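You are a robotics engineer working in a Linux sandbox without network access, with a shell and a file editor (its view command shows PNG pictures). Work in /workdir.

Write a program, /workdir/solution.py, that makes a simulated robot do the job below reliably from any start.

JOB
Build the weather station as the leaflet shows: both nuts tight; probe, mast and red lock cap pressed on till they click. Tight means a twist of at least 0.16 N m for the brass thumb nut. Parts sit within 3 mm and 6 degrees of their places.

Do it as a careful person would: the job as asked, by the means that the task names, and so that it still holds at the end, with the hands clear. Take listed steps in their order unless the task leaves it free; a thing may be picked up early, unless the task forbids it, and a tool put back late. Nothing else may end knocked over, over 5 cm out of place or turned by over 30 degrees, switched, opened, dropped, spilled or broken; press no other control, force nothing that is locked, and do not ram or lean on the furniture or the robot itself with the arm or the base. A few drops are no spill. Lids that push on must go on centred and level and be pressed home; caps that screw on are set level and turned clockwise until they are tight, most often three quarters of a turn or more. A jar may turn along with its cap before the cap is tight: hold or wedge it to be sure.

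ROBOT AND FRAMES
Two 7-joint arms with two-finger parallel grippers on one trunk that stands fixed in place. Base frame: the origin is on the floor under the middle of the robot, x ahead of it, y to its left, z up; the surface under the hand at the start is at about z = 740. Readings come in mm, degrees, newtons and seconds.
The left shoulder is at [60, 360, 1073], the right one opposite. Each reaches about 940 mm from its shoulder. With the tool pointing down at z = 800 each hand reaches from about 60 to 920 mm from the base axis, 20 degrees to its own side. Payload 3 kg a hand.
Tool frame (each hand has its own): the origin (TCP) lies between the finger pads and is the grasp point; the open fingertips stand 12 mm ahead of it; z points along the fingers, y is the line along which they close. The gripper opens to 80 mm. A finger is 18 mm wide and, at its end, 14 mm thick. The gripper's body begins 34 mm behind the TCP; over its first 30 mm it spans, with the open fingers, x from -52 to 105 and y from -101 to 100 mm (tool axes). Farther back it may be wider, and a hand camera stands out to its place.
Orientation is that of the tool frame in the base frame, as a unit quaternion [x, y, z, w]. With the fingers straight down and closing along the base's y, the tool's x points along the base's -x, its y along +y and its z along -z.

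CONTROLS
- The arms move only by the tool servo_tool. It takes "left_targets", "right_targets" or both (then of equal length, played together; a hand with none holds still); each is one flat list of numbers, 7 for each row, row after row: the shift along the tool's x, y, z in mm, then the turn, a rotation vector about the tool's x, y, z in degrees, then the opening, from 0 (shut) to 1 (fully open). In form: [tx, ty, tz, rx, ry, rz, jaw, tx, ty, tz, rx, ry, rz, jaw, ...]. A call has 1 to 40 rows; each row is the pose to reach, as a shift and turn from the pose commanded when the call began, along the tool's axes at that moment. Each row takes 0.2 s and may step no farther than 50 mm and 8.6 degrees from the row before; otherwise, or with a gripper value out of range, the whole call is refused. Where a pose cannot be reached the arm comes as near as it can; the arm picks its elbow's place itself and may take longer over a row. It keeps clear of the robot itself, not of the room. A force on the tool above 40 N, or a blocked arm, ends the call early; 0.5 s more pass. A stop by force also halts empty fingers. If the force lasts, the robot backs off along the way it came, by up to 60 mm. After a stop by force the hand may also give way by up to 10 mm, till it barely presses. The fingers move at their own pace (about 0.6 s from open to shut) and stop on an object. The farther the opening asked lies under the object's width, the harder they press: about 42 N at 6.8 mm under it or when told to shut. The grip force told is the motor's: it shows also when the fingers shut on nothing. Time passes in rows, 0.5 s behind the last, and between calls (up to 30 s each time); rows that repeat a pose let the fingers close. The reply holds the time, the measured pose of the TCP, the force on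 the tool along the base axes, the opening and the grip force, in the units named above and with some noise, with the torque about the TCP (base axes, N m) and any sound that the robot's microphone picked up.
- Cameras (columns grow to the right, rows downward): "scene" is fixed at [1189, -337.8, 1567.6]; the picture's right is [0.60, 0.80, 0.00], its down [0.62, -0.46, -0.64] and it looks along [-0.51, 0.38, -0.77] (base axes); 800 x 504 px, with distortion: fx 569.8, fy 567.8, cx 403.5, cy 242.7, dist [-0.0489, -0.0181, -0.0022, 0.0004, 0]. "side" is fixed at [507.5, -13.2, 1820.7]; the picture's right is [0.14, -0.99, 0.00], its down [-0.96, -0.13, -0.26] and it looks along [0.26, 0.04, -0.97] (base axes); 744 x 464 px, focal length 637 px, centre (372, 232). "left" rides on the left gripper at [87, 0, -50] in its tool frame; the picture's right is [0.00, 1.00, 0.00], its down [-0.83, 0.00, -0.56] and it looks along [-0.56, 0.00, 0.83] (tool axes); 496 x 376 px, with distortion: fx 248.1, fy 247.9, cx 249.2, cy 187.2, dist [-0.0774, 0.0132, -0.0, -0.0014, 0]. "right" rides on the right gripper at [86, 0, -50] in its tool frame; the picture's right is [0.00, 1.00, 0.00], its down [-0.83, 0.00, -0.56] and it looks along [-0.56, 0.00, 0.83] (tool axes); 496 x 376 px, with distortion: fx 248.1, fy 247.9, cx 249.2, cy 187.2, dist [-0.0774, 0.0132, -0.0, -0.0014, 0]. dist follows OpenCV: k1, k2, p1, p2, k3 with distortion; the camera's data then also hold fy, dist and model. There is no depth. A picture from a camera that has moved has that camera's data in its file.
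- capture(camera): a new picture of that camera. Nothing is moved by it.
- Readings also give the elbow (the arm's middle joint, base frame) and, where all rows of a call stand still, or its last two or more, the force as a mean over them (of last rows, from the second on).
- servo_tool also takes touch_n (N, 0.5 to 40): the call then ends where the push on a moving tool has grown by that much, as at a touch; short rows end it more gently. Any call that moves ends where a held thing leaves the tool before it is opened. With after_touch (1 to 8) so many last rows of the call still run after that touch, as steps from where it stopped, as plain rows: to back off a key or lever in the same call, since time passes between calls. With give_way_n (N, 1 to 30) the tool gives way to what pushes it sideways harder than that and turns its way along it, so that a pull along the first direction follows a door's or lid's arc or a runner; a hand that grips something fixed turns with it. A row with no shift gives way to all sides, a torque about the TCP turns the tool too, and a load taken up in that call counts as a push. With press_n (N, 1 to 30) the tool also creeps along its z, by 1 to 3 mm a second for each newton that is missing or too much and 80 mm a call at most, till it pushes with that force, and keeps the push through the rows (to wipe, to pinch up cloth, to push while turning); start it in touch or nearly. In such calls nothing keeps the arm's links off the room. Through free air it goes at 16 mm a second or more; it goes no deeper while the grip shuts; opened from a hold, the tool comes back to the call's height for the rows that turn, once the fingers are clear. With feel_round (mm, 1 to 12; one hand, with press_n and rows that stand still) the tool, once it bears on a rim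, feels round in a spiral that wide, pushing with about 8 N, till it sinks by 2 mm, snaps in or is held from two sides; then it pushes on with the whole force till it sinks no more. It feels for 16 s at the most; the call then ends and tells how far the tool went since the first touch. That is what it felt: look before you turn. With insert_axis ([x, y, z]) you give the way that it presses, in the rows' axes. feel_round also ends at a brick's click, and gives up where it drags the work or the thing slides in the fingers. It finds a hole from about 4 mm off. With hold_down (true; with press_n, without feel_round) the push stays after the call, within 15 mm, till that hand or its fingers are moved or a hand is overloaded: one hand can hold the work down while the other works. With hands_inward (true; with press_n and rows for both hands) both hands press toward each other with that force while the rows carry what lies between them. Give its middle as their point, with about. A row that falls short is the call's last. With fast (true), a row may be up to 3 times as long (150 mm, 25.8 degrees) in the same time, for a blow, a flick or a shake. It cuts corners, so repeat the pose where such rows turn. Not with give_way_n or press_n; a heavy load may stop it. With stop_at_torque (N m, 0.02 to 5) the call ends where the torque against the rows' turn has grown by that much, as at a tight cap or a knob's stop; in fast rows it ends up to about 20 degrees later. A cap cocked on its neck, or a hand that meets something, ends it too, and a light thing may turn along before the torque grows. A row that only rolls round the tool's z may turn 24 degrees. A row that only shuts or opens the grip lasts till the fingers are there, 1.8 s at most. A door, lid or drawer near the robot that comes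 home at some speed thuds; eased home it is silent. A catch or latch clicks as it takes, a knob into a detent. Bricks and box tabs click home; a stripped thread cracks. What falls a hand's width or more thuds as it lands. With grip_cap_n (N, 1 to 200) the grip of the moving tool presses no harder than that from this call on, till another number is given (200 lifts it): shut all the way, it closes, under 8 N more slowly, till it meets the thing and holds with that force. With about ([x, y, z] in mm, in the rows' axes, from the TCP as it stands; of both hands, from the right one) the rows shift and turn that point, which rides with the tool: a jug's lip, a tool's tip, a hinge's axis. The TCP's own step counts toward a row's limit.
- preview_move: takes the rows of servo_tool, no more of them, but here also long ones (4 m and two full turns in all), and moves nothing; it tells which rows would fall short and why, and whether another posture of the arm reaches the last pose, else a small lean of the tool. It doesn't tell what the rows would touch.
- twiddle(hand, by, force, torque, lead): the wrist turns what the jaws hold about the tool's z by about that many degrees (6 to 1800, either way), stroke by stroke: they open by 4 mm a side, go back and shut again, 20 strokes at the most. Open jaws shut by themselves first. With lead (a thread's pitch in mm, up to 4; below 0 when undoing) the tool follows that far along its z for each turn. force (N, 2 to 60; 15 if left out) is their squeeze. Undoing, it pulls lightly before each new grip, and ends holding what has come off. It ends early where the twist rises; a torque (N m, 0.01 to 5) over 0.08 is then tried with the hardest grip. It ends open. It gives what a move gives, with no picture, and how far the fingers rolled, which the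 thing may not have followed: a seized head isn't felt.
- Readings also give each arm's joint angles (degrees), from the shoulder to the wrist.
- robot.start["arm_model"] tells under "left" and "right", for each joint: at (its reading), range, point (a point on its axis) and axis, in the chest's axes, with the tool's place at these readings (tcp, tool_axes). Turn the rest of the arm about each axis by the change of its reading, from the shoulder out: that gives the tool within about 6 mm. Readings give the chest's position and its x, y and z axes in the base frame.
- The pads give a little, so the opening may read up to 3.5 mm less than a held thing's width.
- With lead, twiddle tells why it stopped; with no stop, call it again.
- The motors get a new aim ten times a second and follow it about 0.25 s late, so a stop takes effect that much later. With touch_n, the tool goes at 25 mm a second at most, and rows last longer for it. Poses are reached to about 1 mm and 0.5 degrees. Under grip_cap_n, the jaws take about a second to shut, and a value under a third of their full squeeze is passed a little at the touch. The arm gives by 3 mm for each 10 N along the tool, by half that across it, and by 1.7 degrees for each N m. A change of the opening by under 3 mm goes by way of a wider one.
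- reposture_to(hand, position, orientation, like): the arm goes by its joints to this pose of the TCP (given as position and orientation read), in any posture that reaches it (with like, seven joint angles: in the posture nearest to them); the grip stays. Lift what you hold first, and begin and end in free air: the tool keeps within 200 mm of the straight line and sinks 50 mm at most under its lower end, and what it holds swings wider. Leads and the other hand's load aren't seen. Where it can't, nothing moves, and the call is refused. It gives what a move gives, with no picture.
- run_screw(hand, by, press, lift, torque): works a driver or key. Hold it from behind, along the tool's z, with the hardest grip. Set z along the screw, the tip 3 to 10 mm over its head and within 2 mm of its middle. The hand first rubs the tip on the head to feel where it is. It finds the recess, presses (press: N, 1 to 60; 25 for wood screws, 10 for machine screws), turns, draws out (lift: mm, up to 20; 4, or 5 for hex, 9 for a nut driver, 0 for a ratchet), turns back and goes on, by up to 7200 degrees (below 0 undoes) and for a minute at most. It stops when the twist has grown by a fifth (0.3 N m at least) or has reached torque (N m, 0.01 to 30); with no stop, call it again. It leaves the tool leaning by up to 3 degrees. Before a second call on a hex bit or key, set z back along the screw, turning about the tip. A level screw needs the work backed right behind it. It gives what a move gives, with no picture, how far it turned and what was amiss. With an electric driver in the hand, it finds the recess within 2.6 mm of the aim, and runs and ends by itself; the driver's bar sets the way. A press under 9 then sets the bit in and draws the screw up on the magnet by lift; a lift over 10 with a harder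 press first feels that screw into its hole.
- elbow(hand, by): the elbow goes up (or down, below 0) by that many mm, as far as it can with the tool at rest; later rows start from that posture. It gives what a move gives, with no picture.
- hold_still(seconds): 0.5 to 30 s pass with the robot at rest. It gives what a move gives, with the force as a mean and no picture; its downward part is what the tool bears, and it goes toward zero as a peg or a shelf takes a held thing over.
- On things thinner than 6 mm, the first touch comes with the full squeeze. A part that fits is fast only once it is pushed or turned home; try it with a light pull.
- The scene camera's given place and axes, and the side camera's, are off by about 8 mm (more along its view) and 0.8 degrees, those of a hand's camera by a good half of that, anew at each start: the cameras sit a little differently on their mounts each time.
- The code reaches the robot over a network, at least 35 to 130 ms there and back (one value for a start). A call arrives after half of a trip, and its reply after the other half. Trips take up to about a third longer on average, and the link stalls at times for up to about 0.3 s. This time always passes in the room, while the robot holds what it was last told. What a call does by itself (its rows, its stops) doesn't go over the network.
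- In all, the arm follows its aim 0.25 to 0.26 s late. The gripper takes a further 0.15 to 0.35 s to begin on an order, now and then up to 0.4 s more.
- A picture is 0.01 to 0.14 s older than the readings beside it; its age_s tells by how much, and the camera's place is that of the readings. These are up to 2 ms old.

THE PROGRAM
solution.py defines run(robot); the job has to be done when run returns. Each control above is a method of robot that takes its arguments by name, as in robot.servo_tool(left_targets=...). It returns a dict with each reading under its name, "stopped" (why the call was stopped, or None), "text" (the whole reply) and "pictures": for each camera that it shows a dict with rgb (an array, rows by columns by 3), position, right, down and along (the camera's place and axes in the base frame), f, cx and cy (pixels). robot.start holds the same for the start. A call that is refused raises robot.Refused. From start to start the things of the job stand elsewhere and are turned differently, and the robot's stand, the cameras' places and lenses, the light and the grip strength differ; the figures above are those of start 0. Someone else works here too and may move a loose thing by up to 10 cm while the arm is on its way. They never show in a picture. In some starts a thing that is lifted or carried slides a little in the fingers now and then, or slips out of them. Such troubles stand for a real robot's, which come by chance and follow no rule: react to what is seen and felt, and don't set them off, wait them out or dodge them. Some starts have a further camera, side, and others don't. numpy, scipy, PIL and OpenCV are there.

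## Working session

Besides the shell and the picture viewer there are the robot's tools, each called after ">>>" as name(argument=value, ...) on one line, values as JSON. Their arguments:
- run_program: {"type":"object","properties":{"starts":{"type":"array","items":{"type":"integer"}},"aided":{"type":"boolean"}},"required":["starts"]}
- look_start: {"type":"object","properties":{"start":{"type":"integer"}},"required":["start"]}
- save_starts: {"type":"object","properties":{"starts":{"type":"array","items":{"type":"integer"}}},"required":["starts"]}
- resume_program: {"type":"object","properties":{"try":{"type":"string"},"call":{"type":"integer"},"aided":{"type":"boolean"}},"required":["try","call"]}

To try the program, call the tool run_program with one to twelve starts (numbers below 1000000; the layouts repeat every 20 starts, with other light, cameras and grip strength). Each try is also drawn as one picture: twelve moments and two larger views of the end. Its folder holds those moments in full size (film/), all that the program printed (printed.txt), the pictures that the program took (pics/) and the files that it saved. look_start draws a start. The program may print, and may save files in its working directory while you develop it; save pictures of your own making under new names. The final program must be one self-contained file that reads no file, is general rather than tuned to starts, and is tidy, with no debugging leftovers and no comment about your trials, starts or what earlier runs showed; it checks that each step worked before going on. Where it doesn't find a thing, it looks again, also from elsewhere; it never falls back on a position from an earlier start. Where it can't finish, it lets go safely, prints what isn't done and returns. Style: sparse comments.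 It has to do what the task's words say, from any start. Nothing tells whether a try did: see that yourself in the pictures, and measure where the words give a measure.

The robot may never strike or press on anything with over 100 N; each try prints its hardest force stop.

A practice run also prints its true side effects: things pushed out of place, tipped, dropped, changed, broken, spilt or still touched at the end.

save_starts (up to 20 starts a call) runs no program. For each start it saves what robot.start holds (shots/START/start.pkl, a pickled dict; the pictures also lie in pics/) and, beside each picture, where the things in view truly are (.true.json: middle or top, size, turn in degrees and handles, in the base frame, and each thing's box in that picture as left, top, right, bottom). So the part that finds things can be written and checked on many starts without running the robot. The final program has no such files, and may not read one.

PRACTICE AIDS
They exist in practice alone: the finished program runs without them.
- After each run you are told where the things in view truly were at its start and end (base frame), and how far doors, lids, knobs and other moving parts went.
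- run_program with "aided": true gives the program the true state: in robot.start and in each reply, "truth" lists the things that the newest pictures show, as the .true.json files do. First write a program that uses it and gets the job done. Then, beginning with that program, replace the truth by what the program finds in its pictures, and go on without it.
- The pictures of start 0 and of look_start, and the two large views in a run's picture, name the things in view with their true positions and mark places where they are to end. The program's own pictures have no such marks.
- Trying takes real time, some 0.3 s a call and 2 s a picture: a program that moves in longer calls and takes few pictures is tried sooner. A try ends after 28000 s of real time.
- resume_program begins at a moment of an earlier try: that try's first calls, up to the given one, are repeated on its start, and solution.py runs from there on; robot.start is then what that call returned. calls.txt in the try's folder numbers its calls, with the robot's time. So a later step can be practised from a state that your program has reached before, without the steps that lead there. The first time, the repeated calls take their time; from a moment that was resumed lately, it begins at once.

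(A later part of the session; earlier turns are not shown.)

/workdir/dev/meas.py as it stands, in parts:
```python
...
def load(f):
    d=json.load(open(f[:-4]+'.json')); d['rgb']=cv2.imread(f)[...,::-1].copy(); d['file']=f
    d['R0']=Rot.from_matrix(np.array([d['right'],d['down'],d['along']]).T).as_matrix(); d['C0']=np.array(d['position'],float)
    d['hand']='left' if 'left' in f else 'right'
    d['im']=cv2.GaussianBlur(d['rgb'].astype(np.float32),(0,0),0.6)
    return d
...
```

```bash
cd /workdir; for f in runs/02[3-7]*/log.txt; do grep -n "^carry" $f | tail -n +2 | sed "s|^|$f |"; done; echo; grep -A9 "^carry" runs/026_start42/log.txt | cut -c1-170; grep -A9 "^carry" runs/026_start45/log.txt | cut -c1-170
```

```text
runs/027_start0/log.txt 759:carry [-50. 130.   0.] right [ 24.11  -0.   124.97] 36
runs/027_start0/log.txt 773:carry [  50.24 -125.74    0.  ] right [ 24.11  -0.   124.97] 36
runs/027_start11/log.txt 683:carry [-50. 130.   0.] left [ -0.     0.   126.68] 0
runs/027_start11/log.txt 698:carry [  50.95 -130.51    0.  ] left [ -0.     0.   126.68] 0
runs/027_start6/log.txt 1022:carry [-50. 130.   0.] left [ 32.73   0.   126.46] 6
runs/027_start6/log.txt 1044:carry [-30.62 -14.53   0.  ] left [-24.11   0.   125.16] 36
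runs/027_start6/log.txt 1158:carry [  0. 160.   0.] left [ 32.73   0.   126.46] 6
runs/027_start7/log.txt 620:carry [-50. 130.   0.] left [ -0.     0.   126.64] 0
runs/027_start7/log.txt 635:carry [  50.55 -128.21    0.  ] left [ -0.     0.   126.64] 0

carry [-30   0   0] left [-42.  -0. 117.] 0
  78.5 r 20  [590.8 -342.6 1020.8] e[0.8 -2.6 0.8] r0.3 F[0.1 0.4 -0.3] Mz-0.05 op79.9 el-358 q-15,0,17,126,-0,54,2
  82.4 l 15  [786.6 83.7 917.7] e[1.9 1.6 -2.8] r0.2 F[-1.4 -0.4 0.0] Mz0.00 op25.7 el278 q10,55,19,59,-17,69,28
  pic 11 left drift 0.69
track foot 1 [(0.65), (0.65)] [ 0.39 -0.56  0.  ] 0.12
  85.5 l 3 touch=8 [786.0 81.4 866.0] e[1.3 0.2 -0.0] r0.1 F[0.2 -0.3 -0.5] Mz-0.01 op25.7 el282 q9,59,20,60,-19,64,29
  87.1 l 3  [785.9 82.2 865.9] e[1.2 1.0 -0.1] r0.1 F[-1.0 3.5 1.7] Mz0.02 op6.3 el282 q9,59,20,60,-19,64,29
  88.4 l 3  [784.1 81.1 871.3] e[-0.6 -0.1 -4.7] r0.8 F[0.0 -0.9 -12.4] Mz-0.03 op6.3 el283 q10,58,20,60,-19,65,29
  89.9 l 4  [753.8 82.2 875.6] e[-0.9 1.0 -0.4] r0.4 F[-0.1 -1.0 -10.8] Mz-0.05 op6.3 el292 q8,51,21,73,-19,59,31
  91.7 l 6  [754.0 80.8 867.0] e[-0.7 -0.4 1.0] r0.2 F[0.5 0.1 -12.3] Mz0.00 op6.3 el289 q8,52,20,73,-19,58,31
carry [-36   0   0] left [-42.  -0. 117.] 0
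  85.4 r 20  [591.1 -339.6 1019.3] e[1.1 0.4 -0.7] r0.3 F[0.3 0.5 0.4] Mz0.00 op79.8 el-358 q-17,1,19,126,0,54,2
  89.3 l 15  [788.8 70.4 922.2] e[-0.7 -1.7 1.6] r0.2 F[0.3 0.5 1.0] Mz0.01 op26.1 el271 q12,57,19,54,-17,71,29
  pic 11 left drift 0.42
track foot 1 [(0.66), (0.66)] [-0.23  0.04  0.  ] -0.23
  92.7 l 3 touch=8 [790.3 72.9 865.8] e[0.7 0.3 0.6] r0.3 F[0.1 1.2 0.4] Mz-0.01 op26.1 el276 q10,62,21,55,-20,67,29
  94.3 l 3  [790.1 72.4 865.9] e[0.5 -0.2 0.7] r0.2 F[0.5 -2.1 0.1] Mz0.02 op6.0 el276 q10,62,21,55,-20,66,29
  95.5 l 3  [788.6 74.0 869.6] e[-1.0 1.4 -5.6] r1.1 F[0.2 -0.3 -11.1] Mz0.01 op6.2 el274 q10,61,21,55,-21,67,29
  97.3 l 5  [752.4 72.8 874.1] e[-1.2 0.2 -1.1] r0.8 F[1.1 0.0 -11.5] Mz-0.03 op6.5 el291 q8,52,22,72,-20,60,32
  99.1 l 6  [754.1 76.9 869.0] e[0.5 4.3 3.8] r0.3 F[-3.5 7.2 -2.5] Mz-0.02 op6.2 el293 q7,52,22,73,-20,59,32
```

```bash
cd /workdir; cat dev/x_slip.py; cat dev/edit.py; ls dev
```

```text
ODDS = {'probe': 0.5, 'plate': 0.12, 'roof': 0.25, 'nut': 0.3, 'mast': 0.5, 'bearing': 0.4, 'hub': 0.3, 'cup': 0.3, 'cap': 0.6}
_follow, _close_on = Arm.follow, Builder.close_on
def _close2(self, grasp, part):
    _close_on(self, grasp, part)
    if not hasattr(self, 'rng'):
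        self.rng = np.random.default_rng(int(abs(self.left.robot.start['left_position'][0]) * 10 + abs(self.left.robot.start['right_position'][1]) * 1000)); self.dropped = set()
    grasp.arm.drop_in = None
    if self.rng.uniform() < ODDS[part.kind] and id(part) not in self.dropped:
        grasp.arm.drop_in = int(self.rng.integers(3, 26)); self.dropped.add(id(part))
def _follow2(self, poses, jaw=None, **options):
    if self.load and getattr(self, 'drop_in', None) is not None and not options and jaw is None and poses:
        k = self.drop_in
        if k < len(poses) + 1:
            self.drop_in = None
            poses = (poses + poses[-1:] * 4)[:k + 3]
            rows = []
            for i, pose in enumerate(poses):
                r = inv(self.aim) @ pose
                rows += [*r[:3, 3], *turn_of(r), 0 if i < k - 1 else min(1, (self.width + 9) / 80)]
            kind = self.load.kind
            self.call('servo_tool', **{self.side + '_targets': rows}); self.aim = poses[-1]
            say('DROP', kind, poses[k][:3, 3])
            self.call('hold_still', seconds=0.5)
            return _follow(self, [self.aim] * 6, 0)
        self.drop_in -= len(poses)
    return _follow(self, poses, jaw, **options)
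Arm.follow, Builder.close_on = _follow2, _close2
ODDS = {'probe': 0.8, 'plate': 0.08, 'roof': 0.15, 'nut': 0.35, 'mast': 0.7, 'bearing': 0.5, 'hub': 0.35, 'cup': 0.45, 'cap': 0.8}
_mount, _tighten = Builder.mount, Builder.tighten
def _mount2(self, kind, base, places, entry):
    try:
        return _mount(self, kind, base, places, entry)
    except Stuck as e:
        print('SKIP', e); say('SKIP', e)
        if kind not in ('probe', 'nut', 'cup', 'cap'): raise
        self.stand_clear()
        for p in [p for p in self.loose if p.kind == kind and id(p) in self.dropped]: self.loose.remove(p); self.holders.append(Part('junk', p.pose, p.shape))
        ghost = Part(kind, base.pose @ places[0]); ghost.ghost = True
        return ghost
Builder.mount = _mount2
Builder.tighten = lambda self, nut: None if hasattr(nut, 'ghost') else _tighten(self, nut)

_choose = Builder.choose
def _choose2(self, kind, seats, whim):
    if whim > 7: raise Stuck('harness: too many tries')
    if max(a.reply['time_s'] for a in self.arms) > 4200: raise SystemError('harness: time cap')
    return _choose(self, kind, seats, whim)
Builder.choose = _choose2
_mount3 = Builder.mount
def _mount4(self, kind, base, places, entry):
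    tag = int(abs(self.left.robot.start['left_position'][0]) * 10) % 3
    if kind == ('mast', 'bearing', 'cap')[tag]:
        try:
            self.berth = self.built[0].position
            say('TESTCARRY', kind, self.berth)
            self.carry_station(np.array([-50., 130, 0])); say('TESTCARRY', self.built[0].position, yaw_of(self.built[0].pose))
            self.return_station(); say('TESTCARRY', self.built[0].position, yaw_of(self.built[0].pose))
        except Trouble as e:
            say('TESTCARRY TROUBLE', e)
        self.berth = None
    return _mount3(self, kind, base, places, entry)
Builder.mount = _mount4
_run = run
def run(robot):
    try: _run(robot)
    except SystemError as e: print(e)
def edit(f):
    global s,F
    F='/workdir/src/'+f+'.py'; s=open(F).read()
def save(): open(F,'w').write(s)
def cut(a,b,new):
    global s
    i=s.index(a); j=s.index(b,i) if b else len(s); s=s[:i]+new+s[j:]; save()
def sub(a,b):
    global s
    assert a in s,a; s=s.replace(a,b,1); save()
def add(t):
    global s
    s+=t; save()
P0.pkl
X.pkl
base0.py
cal.pkl
cal1.pkl
cal12.pkl
cal13.pkl
cal14.pkl
cal16.pkl
cal19.pkl
cal5.pkl
cal8.pkl
ch.py
crop.py
dimfit.py
drift.py
drops.py
edit.py
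el.py
exp1.py
exp2.py
exp3.py
exp4.py
exp5.py
exp6.py
exp7.py
exp8.py
fake.py
feel.py
h.py
m1.py
m2.py
m3.py
meas.py
mounts.py
ov.py
scenes.pkl
t1.py
t10.py
t11.py
t12.py
t13.py
t14.py
t15.py
t16.py
t17.py
t2.py
t20.py
t21.py
t22.py
t23.py
t3.py
t30.py
t31.py
t4.py
t40.py
t41.py
t42.py
t43.py
t44.py
t5.py
t6.py
t7.py
t8.py
t9.py
walls.py
x_drops.py
x_elbow.py
x_nut.py
x_slip.py
x_under.py
```

```bash
cd /workdir; sed -n 759,790p runs/027_start0/log.txt | cut -c1-190; echo; sed -n 683,712p runs/027_start11/log.txt | cut -c1-190
```

```text
carry [-50. 130.   0.] right [ 24.11  -0.   124.97] 36
  1154.2 r 15  [771.5 -9.3 916.7] e[1.2 1.4 -0.7] r0.1 F[0.6 0.7 -0.5] Mz-0.02 op78.1 el-336 q-6,59,41,69,1,51,-80
  pic 85 right drift 2.01
track foot 11 [(0.51), (0.51)] [-0.16 -0.33  0.  ] 0.44
  1158.1 r 3 touch=8 [766.9 21.0 874.0] e[-0.1 0.3 0.8] r0.1 F[-0.7 -0.2 0.7] Mz0.01 op78.1 el-317 q-1,64,40,66,0,49,-80
  1159.9 r 3  [767.6 20.8 874.0] e[0.6 0.1 0.8] r0.1 F[1.9 -1.1 -0.3] Mz0.10 op57.2 el-314 q-1,65,40,65,0,49,-80
  1161.1 r 3  [767.2 21.5 878.8] e[0.2 0.8 -4.4] r0.7 F[0.6 -0.4 -14.7] Mz-0.03 op57.2 el-312 q-1,64,39,65,0,50,-79
  1165.4 r 18  [717.9 150.4 883.1] e[0.9 -0.3 -0.1] r0.2 F[1.3 0.6 -15.6] Mz-0.04 op57.2 el-246 q12,67,38,60,-1,45,-70
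  1167.2 r 6  [717.5 149.7 876.3] e[0.5 -1.0 3.1] r0.7 F[0.8 -2.4 -6.9] Mz0.02 op57.2 el-248 q12,67,38,60,-1,45,-71
  1169.8 r 3  [717.0 149.3 876.2] e[0.0 -1.4 3.0] r0.8 F[-0.5 0.0 -0.3] Mz0.02 op78.4 el-246 q11,67,38,61,-0,44,-71
  1171.6 r 6  [720.8 118.5 919.1] e[0.6 -0.0 1.4] r0.3 F[-0.5 0.3 0.7] Mz0.02 op78.4 el-272 q6,60,40,67,0,46,-71
  pic 86 right drift 2.44
track foot 11 [(0.36), (0.48)] [ 0.52 -2.43  0.  ] 0.28
TESTCARRY [714.89 171.28 747.96] -83.99
carry [  50.24 -125.74    0.  ] right [ 24.11  -0.   124.97] 36
  1177.5 r 4  [720.5 115.6 918.7] e[-0.3 0.5 1.3] r0.3 F[-0.2 -0.2 -0.8] Mz0.01 op78.4 el-277 q6,60,40,68,0,46,-72
  pic 87 right drift 1.89
track foot 11 [(0.48), (0.48)] [-0.16  0.19  0.  ] 0.02
  1181.4 r 3 touch=8 [717.0 146.2 873.5] e[-0.4 -1.1 1.2] r0.3 F[0.4 0.5 -0.3] Mz0.01 op78.4 el-249 q11,67,38,60,-1,45,-72
  1183.0 r 3  [717.4 146.2 873.6] e[-0.0 -1.1 1.3] r0.3 F[1.1 1.9 0.7] Mz-0.10 op57.1 el-249 q11,67,38,60,-1,45,-72
  1184.2 r 3  [715.9 147.2 876.9] e[-1.5 -0.1 -5.4] r0.5 F[0.4 0.2 -15.2] Mz-0.01 op57.1 el-246 q12,67,38,60,-1,45,-71
  1188.2 r 17  [767.8 22.2 882.6] e[0.1 0.7 0.3] r0.5 F[-0.9 0.6 -14.7] Mz0.01 op57.1 el-314 q-1,64,40,66,1,49,-80
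  1190.0 r 6  [768.5 19.8 875.5] e[0.8 -1.7 3.2] r0.8 F[0.4 -2.6 -7.2] Mz0.03 op57.1 el-316 q-2,65,40,65,1,49,-81
  1192.5 r 3  [768.8 18.3 875.0] e[1.1 -3.2 2.7] r1.2 F[0.3 0.7 0.3] Mz0.01 op78.1 el-318 q-2,65,40,65,2,49,-82
  1194.4 r 6  [771.1 -9.7 916.5] e[0.0 0.9 -0.3] r0.5 F[0.7 0.4 0.3] Mz-0.01 op78.1 el-338 q-6,59,41,69,2,52,-81
  pic 88 right drift 2.31
track foot 11 [(0.36), (0.49)] [-0.09 -1.6   0.  ] 0.30
TESTCARRY [766.04  41.96 747.96] -83.66

=== plan bearing [764.81 -86.47 753.96] 0
direct right lean 12 lift 4.49 yaw 120 120 release 0 cost 16.35
  1200.8 r 17  [763.9 -87.8 814.6] e[0.4 -0.6 -0.2] r0.4 F[0.3 0.4 -0.8] Mz0.00 op37.9 el-279 q14,51,8,85,-7,33,-6

carry [-50. 130.   0.] left [ -0.     0.   126.68] 0
  881.8 l 18  [751.0 32.3 940.2] e[-0.1 -0.3 -0.1] r0.3 F[0.0 0.2 0.4] Mz-0.03 op78.2 el255 q17,49,13,64,-11,68,-52
  883.2 l 4  [751.1 34.3 931.2] e[0.0 -0.5 0.1] r0.4 F[-0.1 -0.6 -0.1] Mz0.02 op78.2 el261 q16,50,14,65,-12,67,-59
  pic 57 left drift 0.85
track foot 10 [(0.5), (0.5)] [ 0.42 -0.1   0.  ] -0.54
  887.0 l 3 touch=8 [750.8 34.4 878.1] e[-0.7 -0.6 2.0] r0.5 F[-0.9 -1.0 0.0] Mz0.00 op78.2 el255 q16,53,14,67,-12,62,-59
  888.6 l 3  [751.1 34.5 878.0] e[-0.4 -0.5 1.9] r0.5 F[3.3 -3.0 0.2] Mz-0.02 op57.3 el255 q16,53,14,67,-12,62,-59
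  889.8 l 3  [751.0 36.2 878.6] e[-0.5 1.2 -7.5] r0.7 F[-1.4 0.5 -13.6] Mz-0.01 op57.3 el255 q16,53,14,66,-12,62,-59
  894.0 l 18  [700.7 164.4 884.8] e[-0.8 -0.6 -1.3] r0.5 F[-0.3 0.5 -15.3] Mz-0.02 op57.3 el323 q4,34,14,99,-11,48,-66
  895.7 l 6  [700.3 165.2 878.0] e[-1.2 0.2 1.9] r0.5 F[0.8 2.1 -9.5] Mz-0.03 op57.3 el322 q5,35,14,99,-11,47,-66
  897.8 l 3  [700.0 165.1 878.1] e[-1.5 0.1 2.0] r0.5 F[0.0 1.0 -0.3] Mz0.00 op78.1 el322 q5,35,14,99,-11,48,-66
  899.6 l 6  [700.3 165.7 931.4] e[-1.2 0.7 0.3] r0.5 F[-0.2 -0.6 -0.6] Mz0.00 op78.1 el324 q4,30,15,98,-10,53,-67
  pic 58 left drift 0.62
track foot 10 [(0.5), (0.5)] [-0.26  0.02  0.  ] 0.23
TESTCARRY [700.13 165.29 749.45] -90.09
carry [  50.95 -130.51    0.  ] left [ -0.     0.   126.68] 0
  903.3 l 3  [699.7 164.8 931.4] e[-0.4 -0.5 0.3] r0.3 F[-0.8 0.4 -0.4] Mz0.02 op78.1 el321 q4,30,15,98,-10,53,-67
  pic 59 left drift 0.91
track foot 10 [(0.5), (0.5)] [ 0.16 -0.22  0.  ] -0.06
  907.2 l 3 touch=8 [699.4 165.1 876.2] e[-1.1 -0.3 0.2] r0.3 F[-0.8 -0.6 -0.3] Mz-0.01 op78.1 el320 q4,35,14,99,-11,47,-66
  909.3 l 3  [699.9 165.2 876.1] e[-0.6 -0.2 0.1] r0.4 F[0.1 0.9 -0.9] Mz0.00 op57.5 el320 q4,35,14,99,-11,48,-66
  910.5 l 3  [698.6 164.7 880.1] e[-1.9 -0.7 -5.9] r0.5 F[0.3 -1.1 -13.7] Mz0.02 op57.5 el320 q4,35,14,99,-11,48,-66
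  915.4 l 18  [751.8 34.4 886.4] e[0.3 -0.4 0.4] r0.4 F[0.0 0.3 -15.0] Mz-0.02 op57.5 el260 q16,53,14,67,-13,62,-59
  917.2 l 6  [751.6 33.6 876.6] e[0.1 -1.2 0.6] r0.4 F[-0.5 -0.9 -14.1] Mz0.00 op57.5 el258 q16,53,14,67,-13,61,-59
  919.6 l 3  [751.5 33.6 876.5] e[0.0 -1.2 0.5] r0.4 F[-0.1 0.5 0.2] Mz-0.01 op77.5 el257 q16,54,14,66,-13,61,-59
  921.4 l 6  [751.3 33.8 932.0] e[-0.2 -1.0 1.0] r0.4 F[-0.4 -0.5 0.5] Mz0.01 op77.5 el260 q16,50,15,65,-12,66,-59
  pic 60 left drift 0.59
track foot 10 [(0.49), (0.49)] [ 0.54 -0.26  0.  ] -0.25
TESTCARRY [752.43  33.21 749.45] -90.40
```

```bash
cd /workdir; for f in runs/02[5-7]*/log.txt; do grep -m1 -A13 "^carry" $f | awk 'NR==1{printf "%s | ", $0} NR==9{printf "%s %s %s %s %s %s %s %s %s| ", $7,$8,$9,$10,$11,$12,$13,$14,$15} NR==13{print}' ; done | cut -c1-230
```

```text
carry [-30   0   0] left [-42.  -0. 117.] 0 | e[-0.9 1.0 -0.4] r0.4 F[-0.1 -1.0 -10.8] Mz-0.05 op6.3|   pic 12 left drift 0.55
carry [-30   0   0] left [-42.  -0. 117.] 0 | e[0.8 -0.3 -0.2] r0.5 F[0.1 0.3 -10.8] Mz0.01 op5.7|   pic 12 left drift 0.92
carry [-30   0   0] left [-42.  -0. 117.] 0 | e[1.9 1.2 0.5] r0.2 F[0.5 -0.8 -11.3] Mz0.01 op6.4|   pic 21 left drift 0.62
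carry [-36   0   0] left [-42.  -0. 117.] 0 | e[-1.2 0.2 -1.1] r0.8 F[1.1 0.0 -11.5] Mz-0.03 op6.5|   pic 12 left drift 0.21
carry [-30   0   0] left [-42.  -0. 117.] 0 | e[-0.1 0.4 -0.4] r0.3 F[-0.7 -0.7 -11.2] Mz0.00 op5.8|   pic 12 left drift 0.34
carry [-30   0   0] left [-42.  -0. 117.] 0 | e[0.3 0.3 -0.8] r0.6 F[-0.3 -0.2 -12.1] Mz-0.02 op6.1|   pic 12 left drift 0.46
carry [-32   0   0] left [-42.  -0. 117.] 0 | e[0.8 1.7 -0.0] r0.4 F[0.0 0.6 -11.8] Mz-0.02 op5.8|   pic 12 left drift 0.54
carry [-30   0   0] left [-42.  -0. 117.] 0 | e[-0.2 0.5 -1.1] r0.5 F[1.4 0.0 -11.8] Mz0.02 op5.9|   pic 12 left drift 0.41
carry [-30   0   0] left [-42.  -0. 117.] 0 | e[0.9 3.2 0.2] r0.5 F[-0.3 0.5 -11.2] Mz0.02 op6.3|   pic 12 left drift 0.38
carry [-30   0   0] left [-42.  -0. 117.] 0 | e[-0.5 0.1 -0.1] r0.4 F[0.4 -0.6 -11.8] Mz0.05 op6.4|   pic 12 left drift 0.26
carry [-30   0   0] left [-42.  -0. 117.] 0 | e[-0.5 1.5 -1.2] r0.3 F[-1.4 -1.2 -11.8] Mz0.02 op6.2|   pic 12 left drift 0.72
```

```bash
cd /workdir; grep -n "^DROP\|^TROUBLE\|^search\|^close\|^=== plan\|^direct\|^aside\|^handover\|^DONE\|^SKIP" runs/027_start9/log.txt | awk -F: '$1>1050' | cut -c1-160 | head -90; sed -n 1226,1240p runs/027_start9/log.txt | cut -c1-200
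```

```text
1051:direct right lean 6 lift 0.00 yaw 180 180 release 0 cost 20.38
1059:DROP cup [ 745.84 -122.32  860.27]
1061:TROUBLE the cup slipped out of the fingers
1092:search cup [ 723.63 -141.02  748.67] 0.37 [ 746.89 -208.33  755.67]
1119:close cup 0.40 [ 746.67 -208.05  755.67] [-0.94 -0.34  0.  ]
1121:=== plan cup [ 669.78 -260.87  766.67] 2
1122:direct right lean 6 lift 0.00 yaw 180 180 release 0 cost 25.78
1133:DROP cup [709.92 -72.76 921.26]
1135:TROUBLE the cup slipped out of the fingers
1166:search cup [686.15 -54.84 748.67] 0.23 [ 666.07 -130.88  755.67]
1193:close cup 0.27 [ 661.43 -131.04  755.67] [-1.   -0.01  0.  ]
1195:=== plan cup [ 840.74 -260.47  766.67] 2
1196:direct right lean 6 lift 0.00 yaw 180 180 release 0 cost 29.43
1230:DONE cup
1232:=== plan cup [ 668.6  -160.4   755.09] 90
1233:handover left cost 49.61 gap 27.95 at [ 654.85 -200.33  898.67] [-0.15 -0.84 -0.52] [-0.04  0.6  -0.8 ]
1239:TROUBLE the fingers met something above the cup
1269:search cup [ 660.63 -131.15  748.67] 0.17 [ 660.9  -131.72  767.55]
1296:close cup 0.18 [ 646.7  -108.15  755.67] [0.4  0.91 0.  ]
1327:search cup [ 659.86 -180.34  748.67] 0.18 [ 654.06 -130.11  765.1 ]
1354:close cup 0.20 [ 645.35 -113.72  755.67] [0.07 1.   0.  ]
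1384:search cup [751.36  44.53 946.06] 0.09 [732.53   0.47 770.55]
1417:search cup [659.9   39.66 748.67] 0.27 [ 645.31 -119.58  755.67]
1445:close cup 0.27 [ 661.99 -130.98  755.67] [-1.   -0.03  0.  ]
1447:=== plan cup [ 669.89 -160.15  755.09] 90
1448:handover left cost 54.18 gap 22.31 at [654.88 -50.33 838.67] [-0.15 -0.84 -0.52] [ 0.06  0.57 -0.82]
1454:TROUBLE the fingers met something above the cup
1485:search cup [ 662.05 -131.08  748.67] 0.19 [ 645.16 -113.45  755.67]
1512:close cup 0.27 [ 662.05 -131.13  755.67] [-1.   -0.03  0.  ]
1543:search cup [ 659.86 -180.34  748.67] 0.20 [ 655.87 -130.99  763.54]
1570:close cup 0.24 [ 644.46 -115.    757.65] [-0.06  0.99  0.1 ]
1600:search cup [751.19  44.43 946.87] 0.00 None
1633:search cup [659.9   39.66 748.67] 0.27 [ 645.45 -119.1   755.67]
1661:close cup 0.27 [ 662.11 -131.12  755.67] [-1.   -0.03  0.  ]
1686:search cup [ 839.86 -180.37  748.67] 0.26 [ 661.86 -130.71  755.67]
1713:close cup 0.21 [ 645.45 -113.32  755.67] [0.08 1.   0.  ]
1740:search cup [839.9   39.63 748.67] 0.07 [724.73  50.52 770.55]
1762:search cup [ 659.82 -400.34  748.67] 0.17 [ 726.23 -242.45  774.12]
1789:close cup 0.09 [ 742.61 -219.56  757.55] [-0.48 -0.88  0.  ]
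1808:search cup [ 839.82 -400.37  748.67] 0.07 [ 750.61 -222.64  769.67]
1838:search cup [659.94 259.66 748.67] 0.11 [721.82 106.65 771.55]
1867:search cup [839.94 259.63 748.67] 0.10 [725.48 130.   755.67]
1871:search cup [659.98 479.66 748.67] 0.00 None
1877:search cup [839.98 479.63 748.67] 0.00 None
1879:=== plan cup [ 670.12 -160.27  755.09] 90
1880:handover right cost 57.86 gap 14.12 at [ 689.85 -200.34  838.67] [-0.06  0.86 -0.5 ] [ 0.16 -0.53 -0.84]
1886:TROUBLE the fingers met something above the cup
1915:search cup [ 662.22 -130.9   748.67] 0.18 [ 652.01 -101.77  755.67]
1942:close cup 0.20 [ 645.11 -113.4   755.67] [0.08 1.   0.  ]
1973:search cup [ 659.86 -180.34  748.67] 0.22 [ 662.88 -133.5   764.21]
2000:close cup 0.20 [ 662.65 -133.74  765.31] [ 0.76 -0.05 -0.65]
2031:search cup [752.02  45.08 946.25] 0.07 [720.77  16.71 772.65]
2062:search cup [659.9   39.66 748.67] 0.22 [ 644.58 -114.34  755.67]
2089:close cup 0.21 [ 644.98 -114.44  755.67] [0.01 1.   0.  ]
2115:search cup [ 839.86 -180.37  748.67] 0.25 [ 661.67 -130.71  755.67]
2142:close cup 0.27 [ 661.75 -130.93  755.67] [-1.   -0.02  0.  ]
2168:search cup [839.9   39.63 748.67] 0.13 [687.79  95.44 757.55]
2194:search cup [ 659.82 -400.34  748.67] 0.15 [ 733.14 -251.25  773.3 ]
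2211:search cup [ 839.82 -400.37  748.67] 0.08 [ 750.98 -222.93  769.67]
2241:search cup [659.94 259.66 748.67] 0.13 [713.5   90.56 774.55]
2271:search cup [839.94 259.63 748.67] 0.11 [725.61 129.65 755.67]
2275:search cup [659.98 479.66 748.67] 0.00 None
2285:search cup [839.98 479.63 748.67] 0.00 None
2287:=== plan cup [ 669.44 -160.16  755.09] 90
2288:handover left cost 59.05 gap 22.31 at [ 654.85 -200.33  898.67] [-0.15 -0.84 -0.52] [ 0.06  0.57 -0.82]
2294:TROUBLE the fingers met something above the cup
2324:search cup [ 662.13 -131.23  748.67] 0.18 [ 646.04 -109.16  755.67]
2351:close cup 0.27 [ 661.67 -131.15  755.67] [-1.   -0.01  0.  ]
2353:=== plan cup [ 669.   -160.48  755.09] 90
2354:handover left cost 55.93 gap 30.00 at [ 689.87 -130.34  838.67] [ 0.21 -0.8  -0.56] [-0.23  0.65 -0.73]
2361:TROUBLE the fingers met something above the cup
2391:search cup [ 660.97 -131.31  748.67] 0.23 [ 665.69 -130.79  755.67]
2419:close cup 0.25 [ 665.51 -130.59  755.67] [-0.97 -0.23  0.  ]
2450:search cup [ 659.86 -180.34  748.67] 0.22 [ 661.29 -133.21  765.46]
2477:close cup 0.28 [ 662.2  -130.9   755.67] [-1.   -0.05  0.  ]
2479:=== plan cup [ 670.59 -159.94  755.09] 90
2480:handover left cost 58.01 gap 27.95 at [ 654.85 -200.33  898.67] [-0.15 -0.84 -0.52] [-0.04  0.6  -0.8 ]
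2486:TROUBLE the fingers met something above the cup
2516:search cup [ 662.38 -131.11  748.67] 0.23 [ 654.79 -130.01  764.56]
2544:close cup 0.19 [ 645.41 -113.5   755.67] [0.07 1.   0.  ]
2575:search cup [ 659.86 -180.34  748.67] 0.22 [ 661.6  -132.87  764.81]
2602:close cup 0.27 [ 662.02 -130.95  755.67] [-1.   -0.03  0.  ]
2604:=== plan cup [ 670.   -160.11  755.09] 90
2605:handover left cost 60.63 gap 22.31 at [ 654.85 -200.33  898.67] [-0.15 -0.84 -0.52] [ 0.06  0.57 -0.82]
2611:TROUBLE the fingers met something above the cup
2641:search cup [ 662.39 -131.16  748.67] 0.25 [ 662.26 -131.13  755.67]
2669:close cup 0.17 [ 661.34 -132.13  767.55] [ 1.   -0.09  0.  ]
2700:search cup [ 659.86 -180.34  748.67] 0.17 [ 645.65 -114.2   755.67]
2727:close cup 0.28 [ 661.51 -131.05  755.67] [-1.   -0.01  0.  ]
2757:search cup [751.3   44.35 946.23] 0.19 [ 644.48 -113.65  755.67]
track foot 14 [(0.31), (0.33)] [-0.31  0.28  0.  ] -0.25
track hub 2 [(0.2), (0.41)] [ 0.73 -0.99  0.  ] -3.41
rotor 0.48 [752.66  44.24 923.49] [-5.34  2.66 56.99] 118.40
placed cup 0.51 [ 1.05 -0.01  0.6 ] 5.30 0.20
DONE cup

=== plan cup [ 668.6  -160.4   755.09] 90
handover left cost 49.61 gap 27.95 at [ 654.85 -200.33  898.67] [-0.15 -0.84 -0.52] [-0.04  0.6  -0.8 ]
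  1488.9 r 15  [588.4 -342.4 1023.5] e[-1.6 -2.4 3.5] r0.4 F[-0.1 0.3 0.0] Mz0.04 op18.7 el-359 q25,0,-23,126,-0,54,2
  1493.9 l 21  [663.1 -116.6 815.0] e[1.8 -2.8 1.1] r0.2 F[-0.2 0.8 -0.1] Mz0.00 op51.1 el138 q49,59,-17,68,23,53,-63
  pic 111 left drift 1.18
track cup 1 [(0.31), (0.31)] [-2.35 -0.45 -0.  ] -3.00
  1496.7 l 3 touch=8 [660.7 -115.0 775.8] e[-0.4 -1.7 7.2] r0.5 F[-0.2 -0.4 0.8] Mz0.03 op51.1 el143 q47,62,-15,67,23,50,-66 #3: TOUCH
TROUBLE the fingers met something above the cup
  1502.2 l 23  [589.8 338.1 1015.7] e[-0.2 -1.9 -4.3] r0.2 F[-0.1 -0.8 1.0] Mz-0.01 op51.1 el353 q45,1,-43,126,1,53,2
```

```bash
cd /workdir; python3 - <<'E'
import pickle,numpy as np
np.set_printoptions(precision=1,suppress=True)
for n in (108,111,112,113,114,115):
    s=pickle.load(open(f'runs/027_start9/state{n:03d}.pkl','rb'))
    print(n,[(k,p[:3,3]) for k,p in s['loose']])
    for t in s['truth'] or []:
        if any(w in str(t.get('name','')) for w in ('cup','cap')): print('   ',{k:v for k,v in t.items() if k not in('box','boxes')})
print([(k,p[:3,3]) for k,p in s['holders']])
E
for l in 1454 1886 2294 2361 2486; do sed -n "$((l-2)),$((l-1))p" runs/027_start9/log.txt | cut -c1-170; done; ls runs/027_start9 | grep -v state
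```

```text
108 [('cap', array([ 664.8, -110.2,  748.7])), ('cup', array([ 840.7, -260.5,  766.7])), ('cup', array([ 763.3, -233.3,  755.1])), ('cup', array([ 668.6, -160.4,  755.1]))]
    {'name': 'wind cup', 'centre': [657.0, -130.0, 756.0], 'size': [70.0, 18.0, 36.0], 'yaw': 73.0, 'tilt': 90, 'foot_top_z': [743.0, 769.0]}
    {'name': 'wind cup', 'centre': [747.0, -208.0, 756.0], 'size': [70.0, 18.0, 36.0], 'yaw': 109.0, 'tilt': 90, 'foot_top_z': [743.0, 769.0]}
    {'name': 'wind cup', 'centre': [843.0, -290.0, 773.0], 'size': [70.0, 18.0, 36.0], 'yaw': -90.0, 'tilt': 2, 'foot_top_z': [754.0, 792.0]}
111 [('cap', array([ 664.8, -110.2,  748.7])), ('cup', array([ 763.3, -233.3,  755.1])), ('cup', array([ 668.6, -160.4,  755.1]))]
    {'name': 'wind cup', 'centre': [657.0, -130.0, 756.0], 'size': [70.0, 18.0, 36.0], 'yaw': 73.0, 'tilt': 90, 'foot_top_z': [743.0, 769.0]}
    {'name': 'wind cup', 'centre': [747.0, -208.0, 756.0], 'size': [70.0, 18.0, 36.0], 'yaw': 109.0, 'tilt': 90, 'foot_top_z': [743.0, 769.0]}
    {'name': 'wind cup', 'centre': [709.0, 68.0, 938.0], 'size': [70.0, 18.0, 36.0], 'yaw': 149.0, 'tilt': 8, 'foot_top_z': [915.0, 961.0]}
112 [('cap', array([ 664.8, -110.2,  748.7])), ('cup', array([ 763.3, -233.3,  755.1]))]
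    {'name': 'wind cup', 'centre': [657.0, -130.0, 756.0], 'size': [70.0, 18.0, 36.0], 'yaw': 73.0, 'tilt': 90, 'foot_top_z': [743.0, 769.0]}
    {'name': 'wind cup', 'centre': [747.0, -208.0, 756.0], 'size': [70.0, 18.0, 36.0], 'yaw': 109.0, 'tilt': 90, 'foot_top_z': [743.0, 769.0]}
    {'name': 'wind cup', 'centre': [709.0, 68.0, 938.0], 'size': [70.0, 18.0, 36.0], 'yaw': 149.0, 'tilt': 8, 'foot_top_z': [915.0, 961.0]}
113 [('cap', array([ 664.8, -110.2,  748.7])), ('cup', array([ 763.3, -233.3,  755.1]))]
    {'name': 'wind cup', 'centre': [657.0, -130.0, 756.0], 'size': [70.0, 18.0, 36.0], 'yaw': 73.0, 'tilt': 90, 'foot_top_z': [743.0, 769.0]}
    {'name': 'wind cup', 'centre': [747.0, -208.0, 756.0], 'size': [70.0, 18.0, 36.0], 'yaw': 109.0, 'tilt': 90, 'foot_top_z': [743.0, 769.0]}
    {'name': 'wind cup', 'centre': [709.0, 68.0, 938.0], 'size': [70.0, 18.0, 36.0], 'yaw': 149.0, 'tilt': 8, 'foot_top_z': [915.0, 961.0]}
114 [('cap', array([ 664.8, -110.2,  748.7])), ('cup', array([ 763.3, -233.3,  755.1]))]
    {'name': 'wind cup', 'centre': [657.0, -130.0, 756.0], 'size': [70.0, 18.0, 36.0], 'yaw': 73.0, 'tilt': 90, 'foot_top_z': [743.0, 769.0]}
    {'name': 'wind cup', 'centre': [747.0, -208.0, 756.0], 'size': [70.0, 18.0, 36.0], 'yaw': 109.0, 'tilt': 90, 'foot_top_z': [743.0, 769.0]}
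    {'name': 'wind cup', 'centre': [709.0, 68.0, 938.0], 'size': [70.0, 18.0, 36.0], 'yaw': 149.0, 'tilt': 8, 'foot_top_z': [915.0, 961.0]}
115 [('cap', array([ 664.8, -110.2,  748.7])), ('cup', array([ 763.3, -233.3,  755.1])), ('cup', array([ 651.5, -160.3,  764.8]))]
    {'name': 'wind cup', 'centre': [657.0, -130.0, 756.0], 'size': [70.0, 18.0, 36.0], 'yaw': 73.0, 'tilt': 90, 'foot_top_z': [743.0, 769.0]}
    {'name': 'wind cup', 'centre': [747.0, -208.0, 756.0], 'size': [70.0, 18.0, 36.0], 'yaw': 109.0, 'tilt': 90, 'foot_top_z': [743.0, 769.0]}
    {'name': 'wind cup', 'centre': [709.0, 68.0, 938.0], 'size': [70.0, 18.0, 36.0], 'yaw': 149.0, 'tilt': 8, 'foot_top_z': [915.0, 961.0]}
[('probe', array([840.7, -84.7, 762.7])), ('cup', array([ 841.1, -260.8,  766.7])), ('mast', array([ 840.4, -150. ,  760.7])), ('bearing', array([760. , -84.7, 754.7])), ('cup', array([ 755.3, -260.5,  766.7])), ('cup', array([ 670.1, -260.5,  766.7]))]
track cup 1 [(0.29), (0.28)] [0.6  0.04 0.  ] 1.05
  1808.9 l 3 touch=8 [660.8 -114.0 775.9] e[-0.1 -0.4 7.7] r0.3 F[-0.8 0.6 1.2] Mz0.00 op51.1 el148 q46,62,-12,68,20,49,-60 #3: TOUCH
track cup 1 [(0.27), (0.28)] [ 0.04  0.2  -0.  ] -0.12
  2392.4 r 3 touch=8 [662.7 -114.3 775.5] e[1.4 -0.0 6.7] r0.3 F[0.3 -0.4 0.6] Mz-0.01 op50.8 el-223 q32,44,-10,100,3,39,-70 #3: TOUCH
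track cup 1 [(0.31), (0.31)] [ 1.04 -0.12  0.  ] 1.31
  2930.5 l 3 touch=8 [663.5 -113.4 775.7] e[1.7 -0.0 6.9] r0.4 F[0.0 0.5 0.8] Mz-0.01 op50.9 el180 q34,61,6,68,-1,48,-51 #3: TOUCH
track cup 1 [(0.27), (0.31)] [-2.45 -0.54 -0.  ] -3.40
  3023.9 l 3 touch=8 [661.9 -113.4 772.9] e[0.7 -1.0 4.1] r0.2 F[0.0 0.4 -0.4] Mz-0.01 op50.9 el196 q29,59,10,75,11,38,-68 #3: TOUCH
track cup 1 [(0.3), (0.27)] [ 0.24 -0.19 -0.  ] 0.12
  3201.0 l 3 touch=8 [662.7 -112.6 775.6] e[0.6 1.6 6.9] r0.5 F[0.2 -0.2 1.3] Mz-0.05 op50.9 el184 q32,61,8,68,-4,48,-50 #3: TOUCH
calls.txt
film.png
log.txt
printed.txt
solution.py
```

```bash
cd /workdir; for d in runs/0*_start*; do if [ -f $d/printed.txt ] && ! grep -q "drop_in" $d/solution.py 2>/dev/null; then s=$(grep -h -o "the [a-z]* slipped" $d/printed.txt | awk '{printf "%s ",$2}'); e=$(grep -h "^Not done\|is built\|^Stopped" $d/printed.txt | head -1 | cut -c1-60); [ -n "$e" ] && echo "$(basename $d): $s| $e"; fi; done
```

```text
021_start0: | Stopped: there is no way to grip the mast
021_start1: | The weather station is built.
021_start10: | Stopped: the bearing could not be fitted
021_start11: | The weather station is built.
021_start15: | The weather station is built.
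021_start19: | The weather station is built.
021_start2: plate hub | Stopped: a cup is lost
021_start5: plate roof | The weather station is built.
023_start0: | The weather station is built.
023_start10: plate | The weather station is built.
023_start17: | The weather station is built.
023_start18: hub hub | The weather station is built.
023_start2: roof cup | Stopped: there is no way to grip the cup
023_start22: | The weather station is built.
023_start25: | The weather station is built.
023_start30: mast | The weather station is built.
026_start42: | The weather station is built.
026_start43: | The weather station is built.
026_start44: nut bearing | The weather station is built.
026_start45: | The weather station is built.
026_start48: | The weather station is built.
026_start50: probe cup | The weather station is built.
```

```bash
cd /workdir; cat dev/t17.py; cat dev/fake.py; cat dev/t9.py
```

```text
from fake import *
import h
msgs=[]
h.say=lambda *a: msgs.append(' '.join(f'{x:.0f}' if isinstance(x,float) else str(x) for x in a)) if a[0] in('direct','TROUBLE','handover','aside','carry','STRAIN') else 0
_s=h.say
import os
def _v(*a):
    _s(*a)
    if a[0] in('direct','TROUBLE','handover','aside','carry','STRAIN') and os.environ.get('V'): print('   ',round(time.time()-T0),msgs[-1][:150],flush=True)
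h.say=_v; T0=time.time()
h.hunt=h.fit=h.likeness=lambda *a,**k:0
kinds=sys.argv[1].split(','); N=int(sys.argv[2]); rng=np.random.default_rng(int(sys.argv[3]) if len(sys.argv)>3 else 0)
r,b=setup(0); r.check=False
b.search=lambda *a:0
mount=b.mount; done=set()
def test(kind,base,places,entry):
    if kind in kinds and kind not in done:
        done.add(kind)
        part=min((p for p in b.loose if p.kind==kind),key=lambda p:norm(p.position-base.position)); home=part.pose
        others=[p for p in b.loose if p.kind==kind and p is not part]
        for p in others: b.loose.remove(p); b.holders.append(p)
        for n in range(N):
            rests=resting_poses(kind); k=n%len(rests)
            while True:
                s=rng.uniform(); xy=(home[:2,3]*s+b.built[0].position[:2]*(1-s))+rng.normal(0,45,2)
                part.pose=at(*xy,749,rng.uniform(0,360))@rests[k]; part.pose=tidy_pose(part)
                if not overlaps(part,b.things([part])) and b.room([part]).for_part(part,nudged(part.pose,.5*UP))>0.2 and xy[0]<890 and xy[0]>615: break
            if n<int(os.environ.get('FROM',0)): continue
            t=time.time(); r.check=True; r.worst=(99,''); r.unreach=0; r.eases=0; r.strain=(0,); msgs.clear(); p0=part.middle
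            try:
                mount(kind,base,places,entry); q=b.built.pop(); b.loose.append(q)
            except Stuck as e: msgs.append('STUCK '+str(e)); b.left.load=b.right.load=None
            print(kind,k,p0[:2].round(),[m[:95 if m[0] in 'hS' else 42] for i,m in enumerate(msgs) if i+1==len(msgs) or not msgs[i+1].startswith('aside')][:6],'worst',r.worst[0],r.worst[-1],'unreach',r.unreach,'eases',r.eases,'strain',float(r.strain[0]),r.strain[1:] if r.strain[0]>1.5 else '','cpu',round(time.time()-t),flush=True)
            r.check=False
        part.pose=home
        for p in others: b.loose.append(p); b.holders.remove(p)
        if done==set(kinds): sys.exit()
    return mount(kind,base,places,entry)
b.mount=test
for k in b.build(): pass
from h import *
class Fake:
    class Refused(Exception): pass
    def __init__(s,i):
        s.start=start(i); s.T={}; s.op={}; s.t=0; s.worst=(99,''); s.rows=0
        for h in ('left','right'):
            T=frame(s.start[h+'_position']); T[:3,:3]=Rotation.from_quat(s.start[h+'_orientation']).as_matrix(); s.T[h]=T; s.op[h]=80
        s.q={h:np.array(s.start[h+'_joint angles']) for h in s.T}; s.L={h:Linkage(s.start,h,s.T[h]) for h in s.T}; s.eases=0; s.calls=0; s.strain=(0,)
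    def reply(s,stopped=None,text=''):
        r=dict(stopped=stopped,text=text,time_s=s.t)
        for h in s.T:
            r.update({h+'_position':s.T[h][:3,3],h+'_orientation':Rotation.from_matrix(s.T[h][:3,:3]).as_quat(),h+'_ft_force':[0,0,0],h+'_moment':[0,0,0],h+'_opening':s.op[h],h+'_joint angles':s.q[h]})
        return r
    def reposture_to(s,hand,like,position,orientation):
        T=frame(position); T[:3,:3]=Rotation.from_quat(orientation).as_matrix(); s.T[hand]=T; q=np.array(like)
        for _ in range(3): q=s.L[hand].towards(q,T)
        s.q[hand]=q; s.eases+=1; s.t+=1.5; return s.reply()
    def servo_tool(s,left_targets=None,right_targets=None,**o):
        h='left' if left_targets else 'right'; R=np.reshape(left_targets or right_targets,(-1,7)); T0=s.T[h]; prev=np.eye(4); arm=getattr(s.b,h)
        for r in R:
            F=frame(r[:3],r[3:6]); d=inv(prev)@F; prev=F; tn=turn_of(d)
            assert norm(d[:3,3])<=50 and (norm(tn)<=8.6 or (norm(tn[:2])<.01 and norm(tn)<=24)),(r,d)
            s.T[h]=T0@F; s.t+=.2; s.q[h]=s.L[h].towards(s.q[h],s.T[h]); s.strain=max(s.strain,(round(s.L[h].strain(s.q[h]),2),h,s.q[h].round().tolist()))
            if not arm.reaches(s.T[h]): s.unreach+=1
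            if s.check and len(R)>5 and not o and (arm.load or s.op[h]>0 and arm.jaw>0):
                room=s.b.room([arm.load]); c=min(room.for_palm(arm,s.T[h]),room.for_fingers(s.T[h],s.op[h]),room.for_part(arm.load,s.T[h]@arm.hold) if arm.load else 99)
                s.worst=min(s.worst,(round(c,1),h,s.T[h][:3,3].round().tolist()))
        s.t+=.6; s.calls+=1; j=R[-1,6]*80
        s.op[h]=max(j,s.width[h]) if j<20 else j
        if 'stop_at_torque' in o:
            s.strokes+=1
            if s.strokes>16: return s.reply('the torque grew')
        return s.reply(None,'heard: snap' if 'press_n' in o or o.get('touch_n',0)>15 else '')
def setup(i,quiet=True):
    global say,log
    r=Fake(i); b=Builder(r); r.b=b; r.width={'left':0,'right':0}; r.strokes=0; r.unreach=0; r.check=True; P=kit_parts(i)
    b.built=[P[0]]; b.loose=P[1:]; b.holders=[holder_of(p) for p in P if p.kind in HOLDERS]; b.back=max(p.cloud()[:,0].max() for p in P)+60; b.board=P[0].pose@at(0,-35)
    b.survey=lambda:0; b.track=lambda *a,**k:True; b.track_station=lambda *a,**k:True; b.check_hold=lambda *a:True
    def confirm(arm,part,seat): arm.shift(50*UP,step=20); part.pose=seat(); r.strokes=0; r.width['left']=22; return True
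    b.confirm=confirm
    c=b.close_on
    def close_on(g,p): r.width[g.arm.side]=g.width; c(g,p)
    b.close_on=close_on
    class V: pose=np.eye(4); eye=np.zeros(3)
    for a in b.arms: a.look=lambda:V
    return r,b
import h as _h
_h.log=lambda *a:0
from fake import *
import h
msgs=[]
h.say=lambda *a: msgs.append(' '.join(f'{x:.0f}' if isinstance(x,float) else str(x) for x in a)) if a[0] in('direct','TROUBLE','handover','aside','carry','STRAIN') else 0
for i in map(int,sys.argv[1].split(',')):
    r,b=setup(i); t=time.time(); t0=0; x0=b.built[0].position.copy()
    for kind in b.build():
        if len(sys.argv)>2 or r.worst[0]<3 or r.unreach: print('  ',kind,[m[:60] for m in msgs],'sim',round(r.t-t0),'worst',r.worst[0],'unreach',r.unreach,'eases',r.eases,'strain',r.strain)
        msgs.clear(); t0=r.t; r.worst=(99,''); r.unreach=0; r.eases=0; r.strain=(0,)
    b.stand_clear(); print(i,'sim',round(r.t),'calls',r.calls,'cpu',round(time.time()-t),'drawn',b.built[0].position-x0)
```

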